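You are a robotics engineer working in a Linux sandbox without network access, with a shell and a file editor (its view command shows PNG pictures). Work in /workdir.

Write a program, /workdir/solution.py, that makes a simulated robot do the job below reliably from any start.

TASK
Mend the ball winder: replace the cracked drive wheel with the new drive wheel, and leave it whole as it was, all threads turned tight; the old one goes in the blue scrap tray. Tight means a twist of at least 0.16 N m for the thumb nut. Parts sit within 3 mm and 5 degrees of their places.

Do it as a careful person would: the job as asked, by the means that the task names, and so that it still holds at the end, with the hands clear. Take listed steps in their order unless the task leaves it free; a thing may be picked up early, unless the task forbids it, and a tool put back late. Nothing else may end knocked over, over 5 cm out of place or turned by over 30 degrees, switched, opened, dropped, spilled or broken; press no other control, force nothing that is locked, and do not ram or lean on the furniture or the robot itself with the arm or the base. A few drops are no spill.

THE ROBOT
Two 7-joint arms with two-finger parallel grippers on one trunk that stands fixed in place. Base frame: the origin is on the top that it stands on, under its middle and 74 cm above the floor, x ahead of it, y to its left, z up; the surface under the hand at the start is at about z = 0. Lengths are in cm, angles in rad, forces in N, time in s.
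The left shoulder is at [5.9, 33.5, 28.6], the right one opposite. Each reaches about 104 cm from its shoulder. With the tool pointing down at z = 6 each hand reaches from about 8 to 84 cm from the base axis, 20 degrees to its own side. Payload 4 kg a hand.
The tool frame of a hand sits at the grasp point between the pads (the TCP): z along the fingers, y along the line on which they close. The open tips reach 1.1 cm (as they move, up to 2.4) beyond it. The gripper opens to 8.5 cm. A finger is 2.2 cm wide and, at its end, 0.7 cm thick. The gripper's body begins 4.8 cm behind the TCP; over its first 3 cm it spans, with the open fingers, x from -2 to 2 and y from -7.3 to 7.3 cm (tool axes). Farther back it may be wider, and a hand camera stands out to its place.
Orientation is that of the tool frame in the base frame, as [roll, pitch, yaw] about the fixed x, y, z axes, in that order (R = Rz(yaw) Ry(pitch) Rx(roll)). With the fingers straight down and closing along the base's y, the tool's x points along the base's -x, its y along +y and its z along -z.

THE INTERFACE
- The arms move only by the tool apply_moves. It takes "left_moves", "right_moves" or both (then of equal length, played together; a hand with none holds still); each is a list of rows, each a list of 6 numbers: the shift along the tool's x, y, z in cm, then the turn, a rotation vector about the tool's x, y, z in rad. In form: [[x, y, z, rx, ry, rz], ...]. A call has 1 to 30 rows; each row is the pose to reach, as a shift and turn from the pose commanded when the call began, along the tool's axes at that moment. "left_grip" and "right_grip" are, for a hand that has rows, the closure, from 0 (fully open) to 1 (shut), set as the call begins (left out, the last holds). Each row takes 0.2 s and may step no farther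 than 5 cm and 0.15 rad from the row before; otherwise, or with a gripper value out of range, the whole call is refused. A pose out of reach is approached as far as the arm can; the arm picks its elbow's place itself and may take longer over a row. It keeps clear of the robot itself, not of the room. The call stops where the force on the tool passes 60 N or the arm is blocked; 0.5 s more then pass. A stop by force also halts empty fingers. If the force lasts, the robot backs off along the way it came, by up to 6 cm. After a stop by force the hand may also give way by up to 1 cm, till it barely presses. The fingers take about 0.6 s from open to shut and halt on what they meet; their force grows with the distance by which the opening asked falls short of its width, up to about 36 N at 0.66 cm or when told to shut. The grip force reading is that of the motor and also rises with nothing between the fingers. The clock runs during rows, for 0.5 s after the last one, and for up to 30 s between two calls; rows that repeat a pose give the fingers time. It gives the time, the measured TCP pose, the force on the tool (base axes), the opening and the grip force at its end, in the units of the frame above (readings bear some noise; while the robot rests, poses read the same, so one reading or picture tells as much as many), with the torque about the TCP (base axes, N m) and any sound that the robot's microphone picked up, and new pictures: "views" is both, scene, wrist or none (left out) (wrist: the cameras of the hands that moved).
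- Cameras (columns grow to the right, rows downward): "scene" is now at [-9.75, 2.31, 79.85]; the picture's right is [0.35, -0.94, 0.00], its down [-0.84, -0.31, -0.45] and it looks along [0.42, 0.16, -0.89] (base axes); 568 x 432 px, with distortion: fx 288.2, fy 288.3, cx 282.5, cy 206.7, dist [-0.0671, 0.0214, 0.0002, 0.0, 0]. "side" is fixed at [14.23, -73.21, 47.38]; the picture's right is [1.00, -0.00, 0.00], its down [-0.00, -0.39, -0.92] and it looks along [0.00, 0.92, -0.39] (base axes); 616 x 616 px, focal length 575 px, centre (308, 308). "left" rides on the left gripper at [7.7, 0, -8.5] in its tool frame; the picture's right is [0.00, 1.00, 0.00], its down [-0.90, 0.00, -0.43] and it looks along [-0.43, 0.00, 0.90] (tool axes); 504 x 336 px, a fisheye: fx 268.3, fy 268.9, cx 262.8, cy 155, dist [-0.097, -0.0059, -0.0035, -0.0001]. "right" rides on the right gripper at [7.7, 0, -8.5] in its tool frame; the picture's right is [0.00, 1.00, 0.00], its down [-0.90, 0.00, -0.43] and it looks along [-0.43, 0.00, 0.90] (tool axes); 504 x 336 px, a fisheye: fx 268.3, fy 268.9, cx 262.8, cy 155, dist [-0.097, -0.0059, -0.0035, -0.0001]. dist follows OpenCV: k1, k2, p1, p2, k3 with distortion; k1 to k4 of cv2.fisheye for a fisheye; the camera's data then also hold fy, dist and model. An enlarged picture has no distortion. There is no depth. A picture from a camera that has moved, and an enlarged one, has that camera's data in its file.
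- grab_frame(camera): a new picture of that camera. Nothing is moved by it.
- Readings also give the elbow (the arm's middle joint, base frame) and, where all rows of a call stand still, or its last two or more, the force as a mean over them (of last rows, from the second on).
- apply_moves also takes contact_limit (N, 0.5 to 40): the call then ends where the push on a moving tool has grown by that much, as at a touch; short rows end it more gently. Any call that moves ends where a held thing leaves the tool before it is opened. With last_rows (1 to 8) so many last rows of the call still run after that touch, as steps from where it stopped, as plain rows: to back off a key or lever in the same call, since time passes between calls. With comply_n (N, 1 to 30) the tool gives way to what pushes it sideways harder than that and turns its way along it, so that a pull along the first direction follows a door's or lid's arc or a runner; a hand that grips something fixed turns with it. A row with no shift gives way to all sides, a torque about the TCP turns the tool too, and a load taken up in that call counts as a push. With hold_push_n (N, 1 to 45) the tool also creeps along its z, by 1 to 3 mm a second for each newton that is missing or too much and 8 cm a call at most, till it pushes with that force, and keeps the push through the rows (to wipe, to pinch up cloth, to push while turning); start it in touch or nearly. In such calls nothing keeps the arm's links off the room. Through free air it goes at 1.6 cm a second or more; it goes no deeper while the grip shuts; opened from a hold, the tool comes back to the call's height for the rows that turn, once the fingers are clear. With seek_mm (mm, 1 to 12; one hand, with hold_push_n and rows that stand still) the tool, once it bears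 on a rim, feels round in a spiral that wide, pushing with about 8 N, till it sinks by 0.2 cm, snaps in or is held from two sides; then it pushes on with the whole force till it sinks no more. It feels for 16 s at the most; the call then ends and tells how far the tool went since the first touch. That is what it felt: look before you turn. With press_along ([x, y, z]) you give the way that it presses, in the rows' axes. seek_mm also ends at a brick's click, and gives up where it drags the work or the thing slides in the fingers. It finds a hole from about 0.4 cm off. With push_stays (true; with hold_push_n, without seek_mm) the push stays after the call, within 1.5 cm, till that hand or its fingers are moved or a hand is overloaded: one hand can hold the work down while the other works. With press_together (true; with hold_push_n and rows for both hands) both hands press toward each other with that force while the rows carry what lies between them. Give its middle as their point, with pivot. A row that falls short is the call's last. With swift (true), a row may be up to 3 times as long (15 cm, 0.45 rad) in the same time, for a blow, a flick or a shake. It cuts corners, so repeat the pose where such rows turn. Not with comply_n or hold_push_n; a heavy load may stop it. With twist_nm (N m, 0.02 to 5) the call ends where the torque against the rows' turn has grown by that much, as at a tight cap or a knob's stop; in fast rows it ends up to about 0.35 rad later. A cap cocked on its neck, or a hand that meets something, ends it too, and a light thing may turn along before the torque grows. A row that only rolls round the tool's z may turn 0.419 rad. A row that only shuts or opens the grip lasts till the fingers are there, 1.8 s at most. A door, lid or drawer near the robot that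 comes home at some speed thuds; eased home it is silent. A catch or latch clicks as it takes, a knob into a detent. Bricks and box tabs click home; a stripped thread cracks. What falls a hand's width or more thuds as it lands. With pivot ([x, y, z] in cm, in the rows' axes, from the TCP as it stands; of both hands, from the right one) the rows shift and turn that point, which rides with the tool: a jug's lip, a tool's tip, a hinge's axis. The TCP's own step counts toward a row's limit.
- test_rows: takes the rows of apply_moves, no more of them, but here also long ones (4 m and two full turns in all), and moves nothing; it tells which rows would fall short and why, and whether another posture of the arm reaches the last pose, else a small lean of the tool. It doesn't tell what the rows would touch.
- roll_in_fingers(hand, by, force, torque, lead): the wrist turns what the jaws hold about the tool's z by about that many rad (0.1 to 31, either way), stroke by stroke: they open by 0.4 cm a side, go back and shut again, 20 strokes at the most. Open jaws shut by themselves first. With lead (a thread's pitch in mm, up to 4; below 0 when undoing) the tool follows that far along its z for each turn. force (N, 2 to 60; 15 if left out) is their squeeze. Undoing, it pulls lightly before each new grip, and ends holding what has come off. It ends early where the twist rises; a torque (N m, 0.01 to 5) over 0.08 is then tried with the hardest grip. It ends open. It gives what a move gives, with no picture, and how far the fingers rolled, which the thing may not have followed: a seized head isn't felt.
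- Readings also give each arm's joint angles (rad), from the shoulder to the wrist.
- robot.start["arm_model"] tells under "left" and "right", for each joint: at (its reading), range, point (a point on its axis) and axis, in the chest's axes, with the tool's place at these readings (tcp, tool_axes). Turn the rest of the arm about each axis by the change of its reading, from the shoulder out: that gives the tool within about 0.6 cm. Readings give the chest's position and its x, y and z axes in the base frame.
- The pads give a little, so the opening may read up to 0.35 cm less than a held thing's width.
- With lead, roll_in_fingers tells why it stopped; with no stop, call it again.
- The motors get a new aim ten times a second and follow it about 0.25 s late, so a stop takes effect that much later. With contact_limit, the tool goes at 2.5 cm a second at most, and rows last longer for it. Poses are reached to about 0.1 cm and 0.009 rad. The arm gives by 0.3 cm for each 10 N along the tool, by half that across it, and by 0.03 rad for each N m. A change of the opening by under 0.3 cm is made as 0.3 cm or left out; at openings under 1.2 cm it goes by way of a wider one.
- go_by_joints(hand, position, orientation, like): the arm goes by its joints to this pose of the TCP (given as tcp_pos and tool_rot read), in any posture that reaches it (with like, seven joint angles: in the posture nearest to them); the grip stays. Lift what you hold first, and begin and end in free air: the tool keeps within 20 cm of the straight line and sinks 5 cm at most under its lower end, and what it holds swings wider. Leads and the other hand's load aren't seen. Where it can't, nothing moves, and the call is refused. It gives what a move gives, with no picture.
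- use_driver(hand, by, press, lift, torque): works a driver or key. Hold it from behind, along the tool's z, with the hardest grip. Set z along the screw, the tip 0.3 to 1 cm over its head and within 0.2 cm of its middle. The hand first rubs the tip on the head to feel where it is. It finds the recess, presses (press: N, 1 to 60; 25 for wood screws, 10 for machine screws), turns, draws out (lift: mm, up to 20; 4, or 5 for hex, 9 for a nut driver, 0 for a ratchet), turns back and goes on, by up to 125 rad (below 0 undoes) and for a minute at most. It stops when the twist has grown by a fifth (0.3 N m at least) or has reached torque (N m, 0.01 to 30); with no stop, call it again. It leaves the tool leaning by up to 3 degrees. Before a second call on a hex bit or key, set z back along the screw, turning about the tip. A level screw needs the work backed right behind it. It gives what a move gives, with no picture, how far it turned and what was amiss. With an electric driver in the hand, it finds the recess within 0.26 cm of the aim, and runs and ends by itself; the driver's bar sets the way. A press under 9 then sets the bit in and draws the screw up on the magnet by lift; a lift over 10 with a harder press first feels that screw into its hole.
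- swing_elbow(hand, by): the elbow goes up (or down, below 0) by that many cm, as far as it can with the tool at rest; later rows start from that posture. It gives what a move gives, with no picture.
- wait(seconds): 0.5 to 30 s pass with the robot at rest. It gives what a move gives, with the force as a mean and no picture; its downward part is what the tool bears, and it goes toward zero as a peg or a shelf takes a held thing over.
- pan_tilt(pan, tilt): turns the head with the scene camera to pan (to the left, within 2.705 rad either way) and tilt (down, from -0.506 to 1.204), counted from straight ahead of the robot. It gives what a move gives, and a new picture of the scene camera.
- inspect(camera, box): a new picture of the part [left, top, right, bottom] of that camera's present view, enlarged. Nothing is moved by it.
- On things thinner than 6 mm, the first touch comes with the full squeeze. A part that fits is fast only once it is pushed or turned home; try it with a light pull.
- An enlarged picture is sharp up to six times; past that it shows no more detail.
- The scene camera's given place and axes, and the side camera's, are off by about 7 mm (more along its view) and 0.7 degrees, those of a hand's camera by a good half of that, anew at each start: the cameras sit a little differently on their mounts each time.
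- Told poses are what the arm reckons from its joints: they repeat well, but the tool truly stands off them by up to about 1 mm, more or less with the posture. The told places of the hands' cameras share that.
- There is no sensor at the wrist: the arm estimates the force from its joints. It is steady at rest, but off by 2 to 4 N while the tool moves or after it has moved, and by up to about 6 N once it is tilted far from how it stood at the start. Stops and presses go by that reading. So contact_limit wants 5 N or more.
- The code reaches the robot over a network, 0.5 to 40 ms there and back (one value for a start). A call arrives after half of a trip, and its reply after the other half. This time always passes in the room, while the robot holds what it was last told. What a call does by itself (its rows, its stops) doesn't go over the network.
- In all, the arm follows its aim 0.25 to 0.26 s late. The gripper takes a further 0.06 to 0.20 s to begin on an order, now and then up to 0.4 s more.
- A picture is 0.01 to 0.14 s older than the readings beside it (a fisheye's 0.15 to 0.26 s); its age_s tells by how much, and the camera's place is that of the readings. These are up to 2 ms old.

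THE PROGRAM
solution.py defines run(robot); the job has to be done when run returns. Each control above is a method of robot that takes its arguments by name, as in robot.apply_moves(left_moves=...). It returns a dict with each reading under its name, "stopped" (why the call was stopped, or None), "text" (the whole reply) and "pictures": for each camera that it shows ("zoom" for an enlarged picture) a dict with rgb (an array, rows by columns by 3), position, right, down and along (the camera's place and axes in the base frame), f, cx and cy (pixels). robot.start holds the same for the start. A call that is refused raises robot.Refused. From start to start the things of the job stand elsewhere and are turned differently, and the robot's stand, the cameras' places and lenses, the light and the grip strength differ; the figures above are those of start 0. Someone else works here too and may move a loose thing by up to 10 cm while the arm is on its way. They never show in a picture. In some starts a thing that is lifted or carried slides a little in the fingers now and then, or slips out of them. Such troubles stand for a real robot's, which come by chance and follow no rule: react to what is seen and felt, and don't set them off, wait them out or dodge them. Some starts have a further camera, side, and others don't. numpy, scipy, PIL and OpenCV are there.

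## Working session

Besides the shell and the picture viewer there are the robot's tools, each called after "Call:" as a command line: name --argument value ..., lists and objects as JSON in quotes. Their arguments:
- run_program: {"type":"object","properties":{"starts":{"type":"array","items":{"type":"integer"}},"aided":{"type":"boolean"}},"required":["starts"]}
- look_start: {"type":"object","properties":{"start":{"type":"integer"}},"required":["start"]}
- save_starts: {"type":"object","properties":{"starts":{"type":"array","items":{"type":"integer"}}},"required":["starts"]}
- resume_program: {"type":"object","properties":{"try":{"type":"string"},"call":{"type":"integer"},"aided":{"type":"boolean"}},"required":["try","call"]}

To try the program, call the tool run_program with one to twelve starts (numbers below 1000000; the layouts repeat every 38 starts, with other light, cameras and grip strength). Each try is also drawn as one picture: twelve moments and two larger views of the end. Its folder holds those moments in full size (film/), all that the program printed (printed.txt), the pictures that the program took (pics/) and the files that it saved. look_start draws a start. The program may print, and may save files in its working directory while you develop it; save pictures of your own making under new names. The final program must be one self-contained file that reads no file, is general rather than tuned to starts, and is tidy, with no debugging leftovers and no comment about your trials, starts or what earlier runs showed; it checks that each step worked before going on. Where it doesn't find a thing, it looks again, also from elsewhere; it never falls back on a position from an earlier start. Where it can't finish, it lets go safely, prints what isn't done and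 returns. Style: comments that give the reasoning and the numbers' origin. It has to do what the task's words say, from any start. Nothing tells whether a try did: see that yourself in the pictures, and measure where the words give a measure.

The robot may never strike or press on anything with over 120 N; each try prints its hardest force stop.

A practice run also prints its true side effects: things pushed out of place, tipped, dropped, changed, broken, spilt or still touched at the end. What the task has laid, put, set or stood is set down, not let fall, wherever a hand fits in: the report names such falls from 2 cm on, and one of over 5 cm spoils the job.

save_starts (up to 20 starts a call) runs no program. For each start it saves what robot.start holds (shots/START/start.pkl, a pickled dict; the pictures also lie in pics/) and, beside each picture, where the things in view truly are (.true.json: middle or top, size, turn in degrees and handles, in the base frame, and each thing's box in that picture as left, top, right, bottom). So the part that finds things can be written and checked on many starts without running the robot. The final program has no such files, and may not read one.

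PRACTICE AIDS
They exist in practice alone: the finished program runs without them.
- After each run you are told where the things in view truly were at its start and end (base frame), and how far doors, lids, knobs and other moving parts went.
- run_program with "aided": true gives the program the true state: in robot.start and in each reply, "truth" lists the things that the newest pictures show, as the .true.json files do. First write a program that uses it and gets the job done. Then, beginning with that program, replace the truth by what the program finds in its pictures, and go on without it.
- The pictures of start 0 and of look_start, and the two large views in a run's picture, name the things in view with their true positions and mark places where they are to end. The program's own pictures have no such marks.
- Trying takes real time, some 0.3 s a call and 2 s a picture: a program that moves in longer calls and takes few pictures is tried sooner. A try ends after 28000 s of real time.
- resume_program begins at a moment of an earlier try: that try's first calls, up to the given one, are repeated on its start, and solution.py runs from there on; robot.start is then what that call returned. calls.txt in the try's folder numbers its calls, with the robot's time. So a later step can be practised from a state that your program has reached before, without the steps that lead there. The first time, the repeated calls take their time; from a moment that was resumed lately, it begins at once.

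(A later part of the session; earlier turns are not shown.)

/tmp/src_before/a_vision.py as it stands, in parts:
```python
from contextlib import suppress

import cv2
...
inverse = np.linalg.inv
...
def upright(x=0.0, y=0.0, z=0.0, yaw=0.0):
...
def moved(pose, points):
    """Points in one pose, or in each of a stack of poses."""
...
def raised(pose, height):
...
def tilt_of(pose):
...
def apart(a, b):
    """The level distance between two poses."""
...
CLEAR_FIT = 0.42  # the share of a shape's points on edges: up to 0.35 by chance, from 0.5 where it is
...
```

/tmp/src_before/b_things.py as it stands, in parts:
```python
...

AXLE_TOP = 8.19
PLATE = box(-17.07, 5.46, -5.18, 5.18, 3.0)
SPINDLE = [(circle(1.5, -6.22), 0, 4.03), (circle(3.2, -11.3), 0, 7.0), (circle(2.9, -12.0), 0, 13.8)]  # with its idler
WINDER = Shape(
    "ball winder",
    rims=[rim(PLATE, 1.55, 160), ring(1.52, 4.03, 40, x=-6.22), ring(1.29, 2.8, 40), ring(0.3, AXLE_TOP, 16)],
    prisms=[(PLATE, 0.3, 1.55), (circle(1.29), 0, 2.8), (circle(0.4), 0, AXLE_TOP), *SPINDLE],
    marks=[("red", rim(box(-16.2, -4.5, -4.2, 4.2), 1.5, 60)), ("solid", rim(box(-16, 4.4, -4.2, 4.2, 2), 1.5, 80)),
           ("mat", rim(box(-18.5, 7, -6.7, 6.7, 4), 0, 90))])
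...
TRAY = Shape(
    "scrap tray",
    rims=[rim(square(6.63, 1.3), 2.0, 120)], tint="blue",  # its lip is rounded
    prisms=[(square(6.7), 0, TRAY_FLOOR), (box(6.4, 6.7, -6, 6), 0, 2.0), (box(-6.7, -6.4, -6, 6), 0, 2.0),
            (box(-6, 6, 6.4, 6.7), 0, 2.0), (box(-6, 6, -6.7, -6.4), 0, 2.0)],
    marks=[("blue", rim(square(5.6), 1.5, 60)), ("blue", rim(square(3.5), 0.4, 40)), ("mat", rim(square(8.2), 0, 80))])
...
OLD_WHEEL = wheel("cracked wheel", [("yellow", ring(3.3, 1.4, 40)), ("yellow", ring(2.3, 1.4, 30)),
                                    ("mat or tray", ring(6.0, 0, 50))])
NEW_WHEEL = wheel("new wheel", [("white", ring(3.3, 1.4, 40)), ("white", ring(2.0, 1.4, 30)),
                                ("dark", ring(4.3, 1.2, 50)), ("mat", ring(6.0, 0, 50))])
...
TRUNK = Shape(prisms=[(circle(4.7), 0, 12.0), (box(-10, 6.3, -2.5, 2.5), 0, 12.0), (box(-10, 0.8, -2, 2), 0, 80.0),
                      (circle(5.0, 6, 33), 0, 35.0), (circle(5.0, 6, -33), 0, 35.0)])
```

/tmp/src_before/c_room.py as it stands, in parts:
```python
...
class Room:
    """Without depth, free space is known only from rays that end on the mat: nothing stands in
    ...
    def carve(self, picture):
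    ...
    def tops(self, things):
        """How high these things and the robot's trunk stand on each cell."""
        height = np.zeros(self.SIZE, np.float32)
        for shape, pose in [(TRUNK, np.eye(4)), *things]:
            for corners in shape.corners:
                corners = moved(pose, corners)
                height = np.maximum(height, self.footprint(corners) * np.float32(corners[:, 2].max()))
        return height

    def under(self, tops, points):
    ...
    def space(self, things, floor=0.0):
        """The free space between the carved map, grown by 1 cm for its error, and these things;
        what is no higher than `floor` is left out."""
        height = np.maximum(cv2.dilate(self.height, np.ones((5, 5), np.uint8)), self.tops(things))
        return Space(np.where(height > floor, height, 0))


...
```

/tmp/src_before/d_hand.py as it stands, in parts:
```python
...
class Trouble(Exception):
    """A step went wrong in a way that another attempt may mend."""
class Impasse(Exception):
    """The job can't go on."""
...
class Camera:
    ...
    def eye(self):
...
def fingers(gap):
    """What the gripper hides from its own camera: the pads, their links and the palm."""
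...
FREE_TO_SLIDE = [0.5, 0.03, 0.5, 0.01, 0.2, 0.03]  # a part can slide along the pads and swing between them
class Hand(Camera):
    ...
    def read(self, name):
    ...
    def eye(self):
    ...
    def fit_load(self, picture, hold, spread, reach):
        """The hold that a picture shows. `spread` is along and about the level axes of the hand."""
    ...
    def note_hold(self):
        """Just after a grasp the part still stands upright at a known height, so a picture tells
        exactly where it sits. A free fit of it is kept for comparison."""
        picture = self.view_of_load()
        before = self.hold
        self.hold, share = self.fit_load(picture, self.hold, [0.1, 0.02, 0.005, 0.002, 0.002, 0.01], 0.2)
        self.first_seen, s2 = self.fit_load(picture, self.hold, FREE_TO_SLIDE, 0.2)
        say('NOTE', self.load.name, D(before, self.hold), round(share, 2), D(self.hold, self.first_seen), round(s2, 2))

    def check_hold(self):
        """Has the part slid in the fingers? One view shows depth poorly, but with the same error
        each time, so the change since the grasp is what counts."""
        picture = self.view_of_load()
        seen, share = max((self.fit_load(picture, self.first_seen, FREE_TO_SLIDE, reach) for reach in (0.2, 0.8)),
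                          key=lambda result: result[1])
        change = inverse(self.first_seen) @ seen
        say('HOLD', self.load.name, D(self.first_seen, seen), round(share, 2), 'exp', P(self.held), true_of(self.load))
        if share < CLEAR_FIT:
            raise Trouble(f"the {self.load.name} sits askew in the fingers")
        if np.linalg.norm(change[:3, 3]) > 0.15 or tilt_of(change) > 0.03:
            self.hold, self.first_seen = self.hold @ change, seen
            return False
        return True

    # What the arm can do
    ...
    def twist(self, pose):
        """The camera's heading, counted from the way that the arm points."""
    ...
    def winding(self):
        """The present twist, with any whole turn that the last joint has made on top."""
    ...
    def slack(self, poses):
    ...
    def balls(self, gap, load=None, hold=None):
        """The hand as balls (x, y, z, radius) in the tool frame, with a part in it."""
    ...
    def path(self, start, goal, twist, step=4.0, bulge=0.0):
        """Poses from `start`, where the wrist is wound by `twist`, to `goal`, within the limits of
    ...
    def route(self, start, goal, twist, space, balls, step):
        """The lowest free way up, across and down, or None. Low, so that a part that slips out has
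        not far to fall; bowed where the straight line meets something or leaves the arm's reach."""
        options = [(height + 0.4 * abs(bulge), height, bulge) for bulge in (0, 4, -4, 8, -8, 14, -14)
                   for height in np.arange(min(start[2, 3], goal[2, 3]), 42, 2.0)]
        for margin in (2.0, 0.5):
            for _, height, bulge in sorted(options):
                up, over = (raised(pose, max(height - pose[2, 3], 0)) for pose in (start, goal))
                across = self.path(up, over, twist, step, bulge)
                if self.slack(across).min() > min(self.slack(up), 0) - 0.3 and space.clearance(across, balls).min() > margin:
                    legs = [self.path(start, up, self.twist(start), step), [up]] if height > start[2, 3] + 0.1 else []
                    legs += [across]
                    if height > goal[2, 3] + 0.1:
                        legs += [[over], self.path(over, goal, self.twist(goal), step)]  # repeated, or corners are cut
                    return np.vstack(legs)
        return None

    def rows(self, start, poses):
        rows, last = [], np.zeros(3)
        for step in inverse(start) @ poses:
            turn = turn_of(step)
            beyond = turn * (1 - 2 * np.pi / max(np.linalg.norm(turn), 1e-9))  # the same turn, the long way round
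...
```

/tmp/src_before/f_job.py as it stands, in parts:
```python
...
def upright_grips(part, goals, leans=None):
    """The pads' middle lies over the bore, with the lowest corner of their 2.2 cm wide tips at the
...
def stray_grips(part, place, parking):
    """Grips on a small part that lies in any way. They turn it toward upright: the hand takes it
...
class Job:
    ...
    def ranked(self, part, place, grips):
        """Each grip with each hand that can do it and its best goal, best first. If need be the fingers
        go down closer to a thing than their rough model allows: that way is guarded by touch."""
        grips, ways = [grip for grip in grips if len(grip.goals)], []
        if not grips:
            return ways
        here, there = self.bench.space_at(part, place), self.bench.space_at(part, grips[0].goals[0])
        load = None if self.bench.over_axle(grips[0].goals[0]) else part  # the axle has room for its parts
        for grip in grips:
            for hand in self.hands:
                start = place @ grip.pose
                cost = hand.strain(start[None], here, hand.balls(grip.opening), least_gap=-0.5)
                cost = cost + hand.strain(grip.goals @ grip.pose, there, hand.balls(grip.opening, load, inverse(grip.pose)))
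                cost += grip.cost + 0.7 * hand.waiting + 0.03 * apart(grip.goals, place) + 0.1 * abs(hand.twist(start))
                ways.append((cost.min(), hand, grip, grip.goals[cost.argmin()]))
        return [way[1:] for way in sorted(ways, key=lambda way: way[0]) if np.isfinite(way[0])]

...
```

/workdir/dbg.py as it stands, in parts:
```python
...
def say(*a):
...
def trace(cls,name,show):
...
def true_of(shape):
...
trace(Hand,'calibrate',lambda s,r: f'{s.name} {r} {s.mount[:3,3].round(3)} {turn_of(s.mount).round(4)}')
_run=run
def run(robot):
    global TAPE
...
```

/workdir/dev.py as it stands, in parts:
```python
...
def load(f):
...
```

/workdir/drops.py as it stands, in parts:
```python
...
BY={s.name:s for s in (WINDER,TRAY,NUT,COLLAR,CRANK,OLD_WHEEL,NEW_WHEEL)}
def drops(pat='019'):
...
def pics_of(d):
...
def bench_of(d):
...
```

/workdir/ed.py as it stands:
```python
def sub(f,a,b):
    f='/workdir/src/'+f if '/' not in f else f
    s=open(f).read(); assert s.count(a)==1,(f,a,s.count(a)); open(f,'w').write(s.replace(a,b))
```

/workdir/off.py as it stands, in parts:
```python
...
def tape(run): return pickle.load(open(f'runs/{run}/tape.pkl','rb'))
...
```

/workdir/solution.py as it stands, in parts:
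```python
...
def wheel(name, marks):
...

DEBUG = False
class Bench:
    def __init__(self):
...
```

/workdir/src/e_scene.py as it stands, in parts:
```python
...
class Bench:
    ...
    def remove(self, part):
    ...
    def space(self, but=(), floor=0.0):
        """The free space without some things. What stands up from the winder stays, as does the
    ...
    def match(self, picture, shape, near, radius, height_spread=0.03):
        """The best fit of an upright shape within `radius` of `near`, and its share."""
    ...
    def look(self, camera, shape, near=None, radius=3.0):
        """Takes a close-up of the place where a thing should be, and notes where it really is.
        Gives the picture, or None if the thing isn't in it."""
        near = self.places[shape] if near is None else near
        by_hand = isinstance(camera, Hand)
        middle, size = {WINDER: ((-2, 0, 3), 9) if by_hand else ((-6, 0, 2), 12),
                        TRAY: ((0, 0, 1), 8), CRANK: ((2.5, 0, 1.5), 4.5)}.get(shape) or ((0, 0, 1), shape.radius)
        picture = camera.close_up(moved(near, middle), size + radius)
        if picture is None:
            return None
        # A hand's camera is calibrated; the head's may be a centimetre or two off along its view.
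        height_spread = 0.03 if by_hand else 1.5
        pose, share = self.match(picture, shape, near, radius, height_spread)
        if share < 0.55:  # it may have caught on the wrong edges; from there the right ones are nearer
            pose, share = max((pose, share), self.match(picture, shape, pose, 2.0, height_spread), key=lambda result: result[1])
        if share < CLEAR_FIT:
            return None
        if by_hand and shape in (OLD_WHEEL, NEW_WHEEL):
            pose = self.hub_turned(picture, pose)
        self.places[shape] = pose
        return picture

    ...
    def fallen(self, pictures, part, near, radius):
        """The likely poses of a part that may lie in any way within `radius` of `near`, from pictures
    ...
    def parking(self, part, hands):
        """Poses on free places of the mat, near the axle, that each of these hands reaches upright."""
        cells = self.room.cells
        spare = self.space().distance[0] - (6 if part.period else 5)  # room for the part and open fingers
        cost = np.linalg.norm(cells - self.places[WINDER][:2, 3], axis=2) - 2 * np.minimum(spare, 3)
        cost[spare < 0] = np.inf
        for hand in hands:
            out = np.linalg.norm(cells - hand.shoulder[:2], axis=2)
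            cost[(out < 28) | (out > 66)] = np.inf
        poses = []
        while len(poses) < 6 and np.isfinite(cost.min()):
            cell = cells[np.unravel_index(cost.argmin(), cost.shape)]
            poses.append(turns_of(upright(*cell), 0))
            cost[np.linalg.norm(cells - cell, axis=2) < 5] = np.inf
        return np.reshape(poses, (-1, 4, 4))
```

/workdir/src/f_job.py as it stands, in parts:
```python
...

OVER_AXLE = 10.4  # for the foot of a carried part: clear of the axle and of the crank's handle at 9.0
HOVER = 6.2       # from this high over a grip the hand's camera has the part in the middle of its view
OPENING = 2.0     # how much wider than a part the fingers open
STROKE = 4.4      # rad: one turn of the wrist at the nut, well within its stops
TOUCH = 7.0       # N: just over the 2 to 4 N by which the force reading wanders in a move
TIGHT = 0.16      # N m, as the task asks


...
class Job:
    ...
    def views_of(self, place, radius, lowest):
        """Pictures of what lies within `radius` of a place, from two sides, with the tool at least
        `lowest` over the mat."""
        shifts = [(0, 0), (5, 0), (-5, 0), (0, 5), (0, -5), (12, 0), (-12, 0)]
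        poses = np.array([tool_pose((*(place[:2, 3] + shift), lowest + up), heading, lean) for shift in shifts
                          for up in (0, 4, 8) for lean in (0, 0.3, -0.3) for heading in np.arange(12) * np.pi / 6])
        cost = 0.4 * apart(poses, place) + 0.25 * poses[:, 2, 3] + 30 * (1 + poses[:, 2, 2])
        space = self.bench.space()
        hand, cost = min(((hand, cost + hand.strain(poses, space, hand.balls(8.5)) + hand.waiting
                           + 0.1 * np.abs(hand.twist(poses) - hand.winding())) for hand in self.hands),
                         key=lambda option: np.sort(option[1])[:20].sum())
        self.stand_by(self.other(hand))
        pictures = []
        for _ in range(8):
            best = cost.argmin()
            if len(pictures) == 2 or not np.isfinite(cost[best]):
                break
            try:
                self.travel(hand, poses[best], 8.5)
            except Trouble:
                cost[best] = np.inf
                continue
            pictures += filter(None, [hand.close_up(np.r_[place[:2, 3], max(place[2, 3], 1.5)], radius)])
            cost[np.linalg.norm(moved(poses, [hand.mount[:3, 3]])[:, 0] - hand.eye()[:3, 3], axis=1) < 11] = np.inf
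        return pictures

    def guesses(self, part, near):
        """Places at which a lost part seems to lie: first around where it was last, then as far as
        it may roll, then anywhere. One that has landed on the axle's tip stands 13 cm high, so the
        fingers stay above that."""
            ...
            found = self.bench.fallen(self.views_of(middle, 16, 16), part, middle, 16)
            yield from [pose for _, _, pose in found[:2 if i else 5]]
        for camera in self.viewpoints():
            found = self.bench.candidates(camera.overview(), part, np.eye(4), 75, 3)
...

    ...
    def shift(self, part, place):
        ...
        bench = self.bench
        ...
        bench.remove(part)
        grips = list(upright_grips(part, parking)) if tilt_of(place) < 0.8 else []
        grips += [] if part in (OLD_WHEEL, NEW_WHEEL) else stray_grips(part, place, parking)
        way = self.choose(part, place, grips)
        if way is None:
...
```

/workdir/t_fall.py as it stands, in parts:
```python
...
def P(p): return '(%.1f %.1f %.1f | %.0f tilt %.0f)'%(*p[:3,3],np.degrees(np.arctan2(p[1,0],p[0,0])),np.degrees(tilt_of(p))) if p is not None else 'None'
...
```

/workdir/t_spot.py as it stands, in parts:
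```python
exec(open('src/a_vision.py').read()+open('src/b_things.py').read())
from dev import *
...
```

View /workdir/v/a.png

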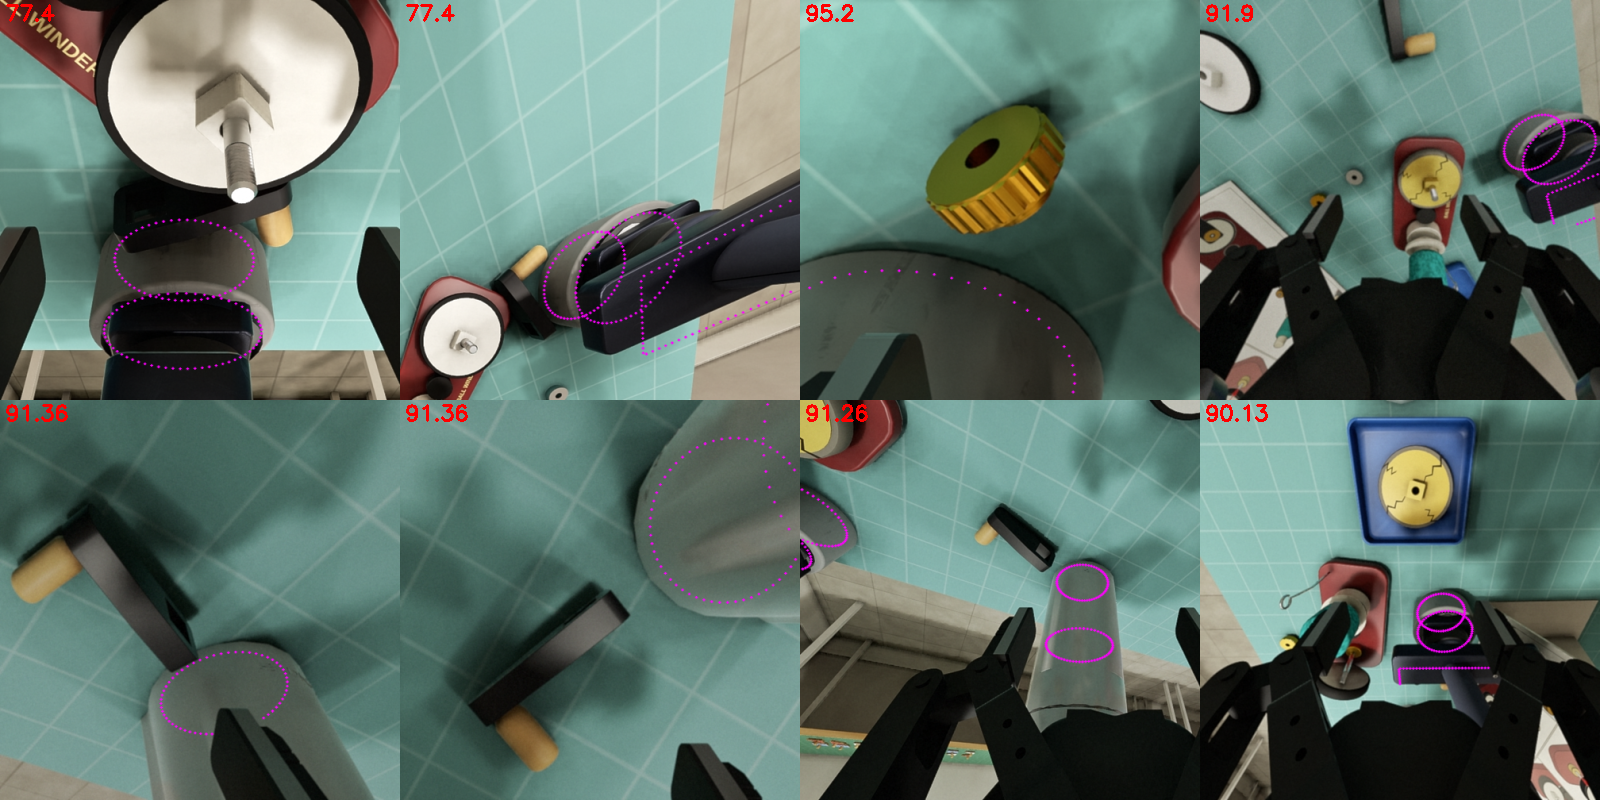

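```bash
cd /workdir && python3 - <<'E'
from ed import sub
sub('c_room.py','''        """How high these things and the robot's trunk stand on each cell."""
        height = np.zeros(self.SIZE, np.float32)
        for shape, pose in [(TRUNK, np.eye(4)), *things]:''','''        """How high these things stand on each cell."""
        height = np.zeros(self.SIZE, np.float32)
        for shape, pose in things:''')
sub('c_room.py','''grown by 1 cm for its error, and these things;
        what is no higher than `floor` is left out."""
        height = np.maximum(cv2.dilate(self.height, np.ones((5, 5), np.uint8)), self.tops(things))''','''grown by 1 cm for its error, the robot's trunk and
        these things; what is no higher than `floor` is left out."""
        height = np.maximum(cv2.dilate(self.height, np.ones((5, 5), np.uint8)), self.tops([(TRUNK, np.eye(4)), *things]))''')
# tray
sub('e_scene.py','''        pose, share = self.match(picture, shape, near, radius, height_spread)
        if share < 0.55:  # it may have caught on the wrong edges; from there the right ones are nearer
            pose, share = max((pose, share), self.match(picture, shape, pose, 2.0, height_spread), key=lambda result: result[1])
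        if share < CLEAR_FIT:
            return None''','''        # Two sides of a square fit wherever one of its corners does, so three are asked of the tray.
        enough = 0.75 if by_hand and shape is TRAY else CLEAR_FIT
        pose, share = self.match(picture, shape, near, radius, height_spread)
        if share < enough + 0.13:  # it may have caught on the wrong edges; from there the right ones are nearer
            pose, share = max((pose, share), self.match(picture, shape, pose, 2.0, height_spread), key=lambda result: result[1])
        if share < enough:
            return None''')
# parking
sub('e_scene.py','''        """Poses on free places of the mat, near the axle, that each of these hands reaches upright."""
        cells = self.room.cells
        spare = self.space().distance[0] - (6 if part.period else 5)  # room for the part and open fingers
        cost = np.linalg.norm(cells - self.places[WINDER][:2, 3], axis=2) - 2 * np.minimum(spare, 3)
''','''        """Poses on free places of the mat that each of these hands reaches upright: near the axle,
        and with a low way from there that passes nothing tall within the hand's 9 cm."""
        cells, axle, distance = self.room.cells, self.places[WINDER][:2, 3], self.space().distance
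        spare = distance[0] - (6 if part.period else 5)  # room for the part and open fingers
        tall = distance[int(OVER_AXLE / Room.CELL)]
        passing = np.min([self.room.under(tall, axle + share * (cells - axle)) for share in np.arange(1, 9) / 8], axis=0)
        cost = np.linalg.norm(cells - axle, axis=2) - 2 * np.minimum(spare, 3) + 1.5 * np.maximum(9 - passing, 0)
''')
sub('f_job.py','''OVER_AXLE = 10.4  # for the foot of a carried part: clear of the axle and of the crank's handle at 9.0
HOVER = 6.2       # from this high over a grip the hand's camera has the part in the middle of its view
OPENING = 2.0     # how much wider than a part the fingers open
STROKE = 4.4      # rad: one turn of the wrist at the nut, well within its stops
TOUCH = 7.0       # N: just over the 2 to 4 N by which the force reading wanders in a move
TIGHT = 0.16      # N m, as the task asks
''','''HOVER = 6.2    # from this high over a grip the hand's camera has the part in the middle of its view
OPENING = 2.0  # how much wider than a part the fingers open
STROKE = 4.4   # rad: one turn of the wrist at the nut, well within its stops
TOUCH = 7.0    # N: just over the 2 to 4 N by which the force reading wanders in a move
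TIGHT = 0.16   # N m, as the task asks
''')
sub('b_things.py','''AXLE_TOP = 8.19
''','''AXLE_TOP = 8.19
OVER_AXLE = 10.4  # for the foot of a carried part: clear of the axle and of the crank's handle at 9.0
''')
# route
sub('d_hand.py','''        options = [(height + 0.4 * abs(bulge), height, bulge) for bulge in (0, 4, -4, 8, -8, 14, -14)
                   for height in np.arange(min(start[2, 3], goal[2, 3]), 42, 2.0)]
        for margin in (2.0, 0.5):
            for _, height, bulge in sorted(options):
                up, over = (raised(pose, max(height - pose[2, 3], 0)) for pose in (start, goal))
                across = self.path(up, over, twist, step, bulge)
                if self.slack(across).min() > min(self.slack(up), 0) - 0.3 and space.clearance(across, balls).min() > margin:
                    legs = [self.path(start, up, self.twist(start), step), [up]] if height > start[2, 3] + 0.1 else []
                    legs += [across]
                    if height > goal[2, 3] + 0.1:
                        legs += [[over], self.path(over, goal, self.twist(goal), step)]  # repeated, or corners are cut
                    return np.vstack(legs)
        return None
''','''        options = [(height + 0.4 * abs(bulge), height, bulge) for bulge in (0, 4, -4, 8, -8, 14, -14)
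                   for height in np.arange(min(start[2, 3], goal[2, 3]), 42, 2.0)]
        best, least = None, np.inf
        for cost, height, bulge in sorted(options):
            if cost >= least:
                break
            up, over = (raised(pose, max(height - pose[2, 3], 0)) for pose in (start, goal))
            across = self.path(up, over, twist, step, bulge)
            clearance = space.clearance(across, balls).min()
            cost += 6 * max(2 - clearance, 0)  # the arm cuts corners by up to a centimetre
            if cost < least and clearance > 0.5 and self.slack(across).min() > min(self.slack(up), 0) - 0.3:
                legs = [self.path(start, up, self.twist(start), step), [up]] if height > start[2, 3] + 0.1 else []
                legs += [across]
                if height > goal[2, 3] + 0.1:
                    legs += [[over], self.path(over, goal, self.twist(goal), step)]  # repeated, to keep the corner
                best, least = np.vstack(legs), cost
        return best
''')
# views
sub('f_job.py','''        cost = 0.4 * apart(poses, place) + 0.25 * poses[:, 2, 3] + 30 * (1 + poses[:, 2, 2])
''','''        cost = 0.4 * apart(poses, place) + 0.25 * poses[:, 2, 3] + 30 * (1 + poses[:, 2, 2])
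        cost[poses[:, 0, 3] < 2] = np.inf  # behind the shoulders the arms wind up against their stops
''')
sub('f_job.py','''            cost[np.linalg.norm(moved(poses, [hand.mount[:3, 3]])[:, 0] - hand.eye()[:3, 3], axis=1) < 11] = np.inf
        return pictures
''','''            cost[np.linalg.norm(moved(poses, [hand.mount[:3, 3]])[:, 0] - hand.eye()[:3, 3], axis=1) < 11] = np.inf
        for picture in pictures:
            self.bench.room.carve(picture)
        return pictures
''')
sub('f_job.py','''            yield from [pose for _, _, pose in found[:2 if i else 5]]
''','''            yield from [pose for merit, _, pose in found[:2 if i else 5] if merit > 1.0]
''')
sub('f_job.py','''        grips = list(upright_grips(part, parking)) if tilt_of(place) < 0.8 else []
        grips += [] if part in (OLD_WHEEL, NEW_WHEEL) else stray_grips(part, place, parking)
''','''        is_wheel = part in (OLD_WHEEL, NEW_WHEEL)
        grips = list(upright_grips(part, parking)) if tilt_of(place) < (1.3 if is_wheel else 0.8) else []
        grips += [] if is_wheel else stray_grips(part, place, parking)
''')
E
grep -n "over_axle" src/*.py | head -20; cat > /tmp/t5.py <<'E'
exec(open('/workdir/t_fall.py').read().split("if __name__")[0])
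class R: start=None
D={d['id']:d for d in drops('021')}
for k in sys.argv[1:]:
    d=D[k]; b=bench_of(d); part=BY[d['part']]; pics=pics_of(d)
    m,s,place=b.fallen(pics,part,d['near'],d['radius'])[0]
    T=tape('021_start'+k.split('.')[0]); r=dict(T[0][2]); r['pictures']={k:dict(v,rgb=cv2.imdecode(v['rgb'],1)) for k,v in r['pictures'].items()}; R.start=r
    j=Job(R); j.bench=b; b.room.height[:]=0; b.room.height[b.room.cells[...,0]<-10]=27
    b.places[part]=place; parking=np.vstack([b.parking(part,[h]) for h in j.hands]); b.remove(part)
    w=part in (OLD_WHEEL,NEW_WHEEL)
    grips=list(upright_grips(part,parking)) if tilt_of(place)<(1.3 if w else 0.8) else []
    grips+=[] if w else stray_grips(part,place,parking)
    W=j.ranked(part,place,grips); space=b.space(but=[part])
    print(k,round(m,2),round(s,2),P(place),len(W))
    for hand,grip,goal in W[:4]:
        start,end=place@grip.pose,goal@grip.pose
        reach=hand.route(hand.pose,raised(start,HOVER),hand.winding(),space,hand.balls(grip.opening),4)
        carry=hand.route(start,raised(end,3),hand.twist(start),space,hand.balls(grip.width,part,inverse(grip.pose)),4)
        print('   ',hand.name,round(float(grip.cost),1),'tool tilt %.2f'%(np.pi-tilt_of(start)),'side lean %.2f'%np.arcsin(start[2,1]),P(goal),reach is not None and reach[:,2,3].max().round(),carry is not None and carry[:,2,3].max().round())
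E
python3 /tmp/t5.py 90.1 95.2 92.40 91.28 77.4 94.3
```

```text
src/e_scene.py:51:    def over_axle(self, pose):
src/e_scene.py:56:        return self.space([part, *([WINDER, *self.stack] if self.over_axle(pose) else [])], part.lowest(pose) + 0.3)
src/f_job.py:173:        load = None if self.bench.over_axle(grips[0].goals[0]) else part  # the axle has room for its parts
src/f_job.py:189:            over_end = raised(end, OVER_AXLE - goal[2, 3] if self.bench.over_axle(goal) else 3)
src/f_job.py:237:        height = max(OVER_AXLE - hand.held[2, 3], 1.5) if self.bench.over_axle(hand.held) else 1.5
src/f_job.py:249:            balls = hand.balls(hand.width + OPENING, None if self.bench.over_axle(goals[0]) else hand.load, hand.hold)
90.1 2.15 0.93 (16.6 8.3 5.5 | 159 tilt 57) 20
    right 0.0 tool tilt 0.99 side lean 0.01 (22.0 24.0 0.0 | 60 tilt 0) 27.0 9.0
    right 0.9 tool tilt 0.88 side lean 0.01 (13.0 19.5 0.0 | 165 tilt 0) 27.0 8.0
    right 1.8 tool tilt 0.77 side lean 0.01 (13.0 19.5 0.0 | 135 tilt 0) 27.0 8.0
    right 2.6 tool tilt 0.66 side lean 0.01 (13.0 19.5 0.0 | 120 tilt 0) 27.0 8.0
95.2 2.05 0.84 (7.6 4.8 1.4 | 177 tilt 92) 2
    right 10.0 tool tilt 0.30 side lean 0.00 (7.5 14.3 1.4 | -180 tilt 92) 33.0 6.0
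    left 10.0 tool tilt 0.30 side lean 0.00 (15.9 -12.3 1.4 | 120 tilt 92) 27.0 13.0
92.40 2.2 0.74 (18.7 32.8 0.8 | -56 tilt 12) 1
    right 1.8 tool tilt 0.10 side lean 0.09 (21.0 9.0 0.0 | 0 tilt 0) False 15.0
91.28 1.29 0.56 (10.3 -25.4 1.8 | 70 tilt 95) 18
    left 1.0 tool tilt 0.30 side lean 0.00 (1.8 -19.2 1.1 | 80 tilt 38) 28.0 8.0
    left 1.0 tool tilt 0.30 side lean 0.00 (3.4 -18.8 1.1 | 95 tilt 38) 27.0 8.0
    left 3.0 tool tilt 0.00 side lean 0.00 (2.2 -19.3 1.4 | 79 tilt 51) 28.0 7.0
    left 3.0 tool tilt 0.00 side lean 0.00 (3.8 -18.8 1.4 | 94 tilt 51) 27.0 7.0
77.4 1.3 0.59 (7.3 1.7 1.6 | -76 tilt 90) 0
94.3 2.51 0.94 (25.9 -18.7 1.4 | 78 tilt 20) 70
    left 0.0 tool tilt 0.34 side lean 0.33 (36.0 -7.5 0.0 | 15 tilt 0) 35.0 7.0
    right 0.0 tool tilt 0.34 side lean -0.33 (36.0 -7.5 0.0 | 0 tilt 0) 32.0 7.0
    right 0.0 tool tilt 0.34 side lean 0.33 (36.0 -7.5 0.0 | 120 tilt 0) 31.0 7.0
    right 0.0 tool tilt 0.34 side lean 0.07 (36.0 -7.5 0.0 | 30 tilt 0) 32.0 7.0
```

```bash
cd /workdir && python3 - <<'E'
from ed import sub
sub('f_job.py','''                cost += grip.cost + 0.7 * hand.waiting + 0.03 * apart(grip.goals, place) + 0.1 * abs(hand.twist(start))
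''','''                cost += grip.cost + 0.7 * hand.waiting + 0.03 * apart(grip.goals, place) + 0.1 * abs(hand.twist(start))
                cost += 3 * abs(start[2, 1])  # coming straight down, fingers that lean sideways may graze the part
''')
E
for s in 81 87; do grep -B7 -A2 "can't bring" runs/021_start$s/log.txt | cut -c1-190; echo; done;  for s in 83 85; do grep -B5 -A3 "have missed" runs/021_start$s/log.txt | cut -c1-190; echo; done
```

```text
[421]    apply_moves stopped: stopped in row 9 (right hand): the force on the tool changed by as much as was asked; the commanded pose now lies on the row's line, as far along as t
[421] down (25.98 -7.43 0.01 | -120.0 tilt 0.2) [-0.6, 0.0, 2.8]
[425] match crank (25.95 -7.40 0.00 | -120.0 tilt 0.0) share 0.83 col 0.97 moved 0.04 true (26.02 -7.41 2.4 | -120 0)
[429] CHOSE left crank lean 0.0 0.0 twist -0.98 -1.23 slack 19.8 16.3 (30.00 -17.00 0.00 | -135.0 tilt 0.0)
[434] match crank (26.11 -7.48 0.00 | -120.0 tilt 0.0) share 0.85 col 0.94 moved 0.17 true (26.02 -7.41 2.4 | -120 0)
[442] gap 3.2
[443] NOTE crank (-0.05 -0.00 0.00 | 0.0 0.0 -0.3) 0.8 (0.05 0.00 0.07 | 0.3 -0.2 0.1) 0.81
[444] TROUBLE: the left hand can't bring the crank there
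[452] down (26.07 -7.50 0.01 | -135.6 tilt 0.4) [-0.8, 1.4, 3.2]
[465] fallen crank (2.03, '(26.10 -7.56 0.12 | -135.4 tilt 0.0)', 0.6) (1.32, '(19.86 7.13 3.25 | -58.0 tilt 82.6)', 0.5)  true (25.97 -7.43 2.4 | -135 0)

[249] hub_turned (21.42 -4.09 2.80 | -119.7 tilt 0.0)
[257] gap 1.79
[258] NOTE cracked wheel (0.00 -0.00 -0.00 | 0.0 -0.0 0.0) 0.92 (-0.01 0.00 -0.02 | 0.0 0.1 0.0) 0.92
[264] HOLD cracked wheel (-0.01 -0.00 -0.02 | -0.0 0.2 -0.0) 0.95 exp (32.91 41.76 5.42 | 10.8 tilt 0.4)  true (32.90 41.80 6.8 | 11 0)
[265] match scrap tray (30.76 42.16 0.00 | 43.3 tilt 0.0) share 0.14 col 0.26 moved 2.06 true (25.20 40.00 0.4 | -90 )
[265] match scrap tray (28.90 41.98 0.00 | 59.9 tilt 0.0) share 0.22 col 0.36 moved 1.87 true (25.20 40.00 0.4 | -90 )
[266] match scrap tray (25.36 39.87 0.00 | 2.8 tilt 0.0) share 0.96 col 0.51 moved 7.65 true (25.20 40.00 0.4 | -90 )
[266] TROUBLE: the left hand can't bring the cracked wheel there
[274] down (15.47 -17.03 0.02 | -34.0 tilt 0.3) [1.4, 0.4, 2.5]
[287] fallen cracked wheel (2.36, '(15.49 -17.06 0.03 | -18.5 tilt 0.0)', 0.72) (2.36, '(15.49 -17.06 0.03 | -6.5 tilt 0.0)', 0.72)  true (15.50 -17.00 1.4 | -34 0)

[271] seated new wheel (0.00 0.00 2.80 | -90.1 tilt 0.0) 0.99  true (26.90 -26.30 4.2 | 11 0)
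[271] ===== put_on crank
[271] CORRUPT crank 8.9
[272] CHOSE left crank lean 0.0 0.0 twist 0.61 -0.48 slack 13.9 22.1 (8.44 -10.28 0.00 | -140.0 tilt 0.0)
[283] gap 0.0
[283] TROUBLE: the fingers have missed the crank
[293] fallen crank (1.14, '(13.90 1.63 2.35 | 63.9 tilt 128.2)', 0.51) (0.75, '(30.68 22.97 4.01 | 152.1 tilt 90.0)', 0.0)  true (35.01 5.03 2.4 | -30 0)
[302] fallen crank (0.73, '(18.37 1.59 3.42 | 45.5 tilt 100.5)', 0.34) (0.61, '(18.15 3.76 4.03 | -15.9 tilt 86.4)', 0.25)  true (35.01 5.03 2.4 | -30 0)
[310] fallen crank (0.84, '(29.32 22.94 0.72 | 116.3 tilt 15.4)', 0.25) (0.83, '(32.04 25.97 2.07 | -171.2 tilt 90.0)', 0.24)  true (35.01 5.03 2.4 | -30 0)

[367] seated crank (0.00 0.00 4.20 | -0.2 tilt 0.0) 0.72  true (25.62 8.23 6.6 | -97 0)
[367] ===== put_on collar
[368] CHOSE left collar lean 0.0 0.0 twist 0.52 1.81 slack 11.0 7.8 (25.62 8.18 5.60 | -67.7 tilt 0.0)
[372] match collar (15.51 -1.97 0.00 | -166.9 tilt 0.0) share 0.96 col 1.00 moved 0.04 true (15.50 -2.00 0.5 | -164 0)
[380] gap 0.0
[380] TROUBLE: the fingers have missed the collar
[383] CHOSE left collar lean 0.0 0.0 twist -0.82 1.81 slack 11.1 7.8 (25.62 8.18 5.60 | 7.3 tilt 0.0)
[387] match collar (15.62 -1.85 0.00 | -167.0 tilt 0.0) share 0.19 col 0.10 moved 0.16 true (12.90 3.20 0.5 | -168 0)
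[387] match collar (15.74 -1.84 0.00 | -167.0 tilt 0.0) share 0.19 col 0.10 moved 0.13 true (12.90 3.20 0.5 | -168 0)
```

```bash
cd /workdir && python3 - <<'E'
import re,glob
from ed import sub
for f in glob.glob('src/*.py'):
    t=open(f).read()
    t2=re.sub(r'(?m)^ *(if DEBUG: )?say\(.*\n','',t).replace('DEBUG = False\n','')
    if t2!=t: open(f,'w').write(t2)
sub('d_hand.py','''        before = self.hold
        self.hold, share = self.fit_load(picture, self.hold, [0.1, 0.02, 0.005, 0.002, 0.002, 0.01], 0.2)
        self.first_seen, s2 = self.fit_load(picture, self.hold, FREE_TO_SLIDE, 0.2)
''','''        self.hold = self.fit_load(picture, self.hold, [0.1, 0.02, 0.005, 0.002, 0.002, 0.01], 0.2)[0]
        self.first_seen = self.fit_load(picture, self.hold, FREE_TO_SLIDE, 0.2)[0]
''')
sub('d_hand.py','''            self.hold, self.first_seen = self.hold @ change, seen
            return False
        return True
''','''            self.hold, self.first_seen = self.hold @ change, seen
''')
sub('d_hand.py','''        """Has the part slid in the fingers? One view shows depth poorly, but with the same error
        each time, so the change since the grasp is what counts."""''','''        """Corrects the hold if the part has slid in the fingers. One view shows depth poorly, but
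        with the same error each time, so the change since the grasp is what counts."""''')
sub('a_vision.py','''from contextlib import suppress
''','''"""Mends the ball winder: takes the thumb nut, the collar, the crank and the cracked drive wheel off
the axle, lays that wheel in the scrap tray, and builds the stack up again on the new wheel.

Things are found by their colours and then measured by fitting a model of their edges to close-ups
from a hand's camera. Each step is checked by sight or by touch; a part that has slipped out of the
fingers or been moved is looked for, set upright if need be, and its step is taken again.
"""

from contextlib import suppress
''')
d=open('dbg.py').read()
d=d.replace("_run=run\n",'''trace(Hand,'note_hold',lambda s,r: f'{s.load.name} {D(s.hold,s.first_seen)}')
trace(Hand,'fit_load',lambda s,r,pic,hold,*a: f'{s.load.name} {D(hold,r[0])} {r[1]:.2f}')
trace(Bench,'seated',lambda s,r,pic,part: f'{part.name} {P(r)}'+true_of(part))
trace(Bench,'fallen',lambda s,r,pics,part,near,rad: f'{part.name} r{rad:.0f} '+' '.join(f'{m:.2f}/{h:.2f} {P(p)}' for m,h,p in r[:2])+true_of(part))
trace(Job,'choose',lambda s,r,part,place,g: f'{part.name} '+('NONE' if r is None else f'{r[0].name} lean {np.pi-tilt_of(place@r[1].pose):.2f} {np.pi-tilt_of(r[2]@r[1].pose):.2f} to {P(r[2])}'))
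trace(Job,'grasp',lambda s,r,hand,*a: f'gap {hand.gap}')
trace(Job,'lower',lambda s,r,hand,*a: f'{P(hand.held)} {hand.read("force")}')
trace(Job,'slide_on',lambda s,r,hand,*a: f'{P(hand.held)} {hand.read("force")}')
trace(Job,'stroke',lambda s,r,hand,*a: f'{r} {hand.gap} {hand.read("force")} {hand.read("ft_torque")} {hand.read("tcp_pos")}')
trace(Job,'twist_borne',lambda s,r,*a: f'{r:.2f}')
_att=Job.attempt
def _attempt(s,step,thing): say('=====',step.__name__,thing.name); return _att(s,step,thing)
Job.attempt=_attempt
_ti=Trouble.__init__
Trouble.__init__=lambda s,m: (say('TROUBLE:',m),_ti(s,m))[1]
Impasse.__init__=lambda s,m: (say('IMPASSE:',m),_ti(s,m))[1]
_mend=Job.mend
def _m(s):
    try: _mend(s)
    except Exception: say(traceback.format_exc()); raise
Job.mend=_m
_run=run
''')
open('dbg.py','w').write(d)
E
grep -n "say(\|DEBUG\|traceback\|true_of" src/*.py; ./build.sh && (python3 -m pyflakes solution.py || true); awk 'length>130' solution.py | wc -l; awk 'length>120' solution.py | wc -l; sed -i 's/^SEED=1;/SEED=2;/' x_torture.py; ./build.sh dbg x_torture.py; python3 replay.py 021_start76 30 | tail -5
```

```text
0
23
[29] match ball winder (25.48 8.54 0.00 | -40.1 tilt 0.0) share 0.74 col 0.77 moved 0.91 true (25.44 8.57 6.9 | -40 0)
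[29] seated crank (0.00 0.00 4.20 | -0.0 tilt 0.0) true (25.37 8.50 6.6 | -40 0)
[29] seated thumb nut (0.00 0.00 6.52 | 0.0 tilt 0.0) true (25.40 8.50 7.2 | -40 0)
ended: end
calls 31 sim 31.8 real 7
python3.13: No module named pyflakes
```

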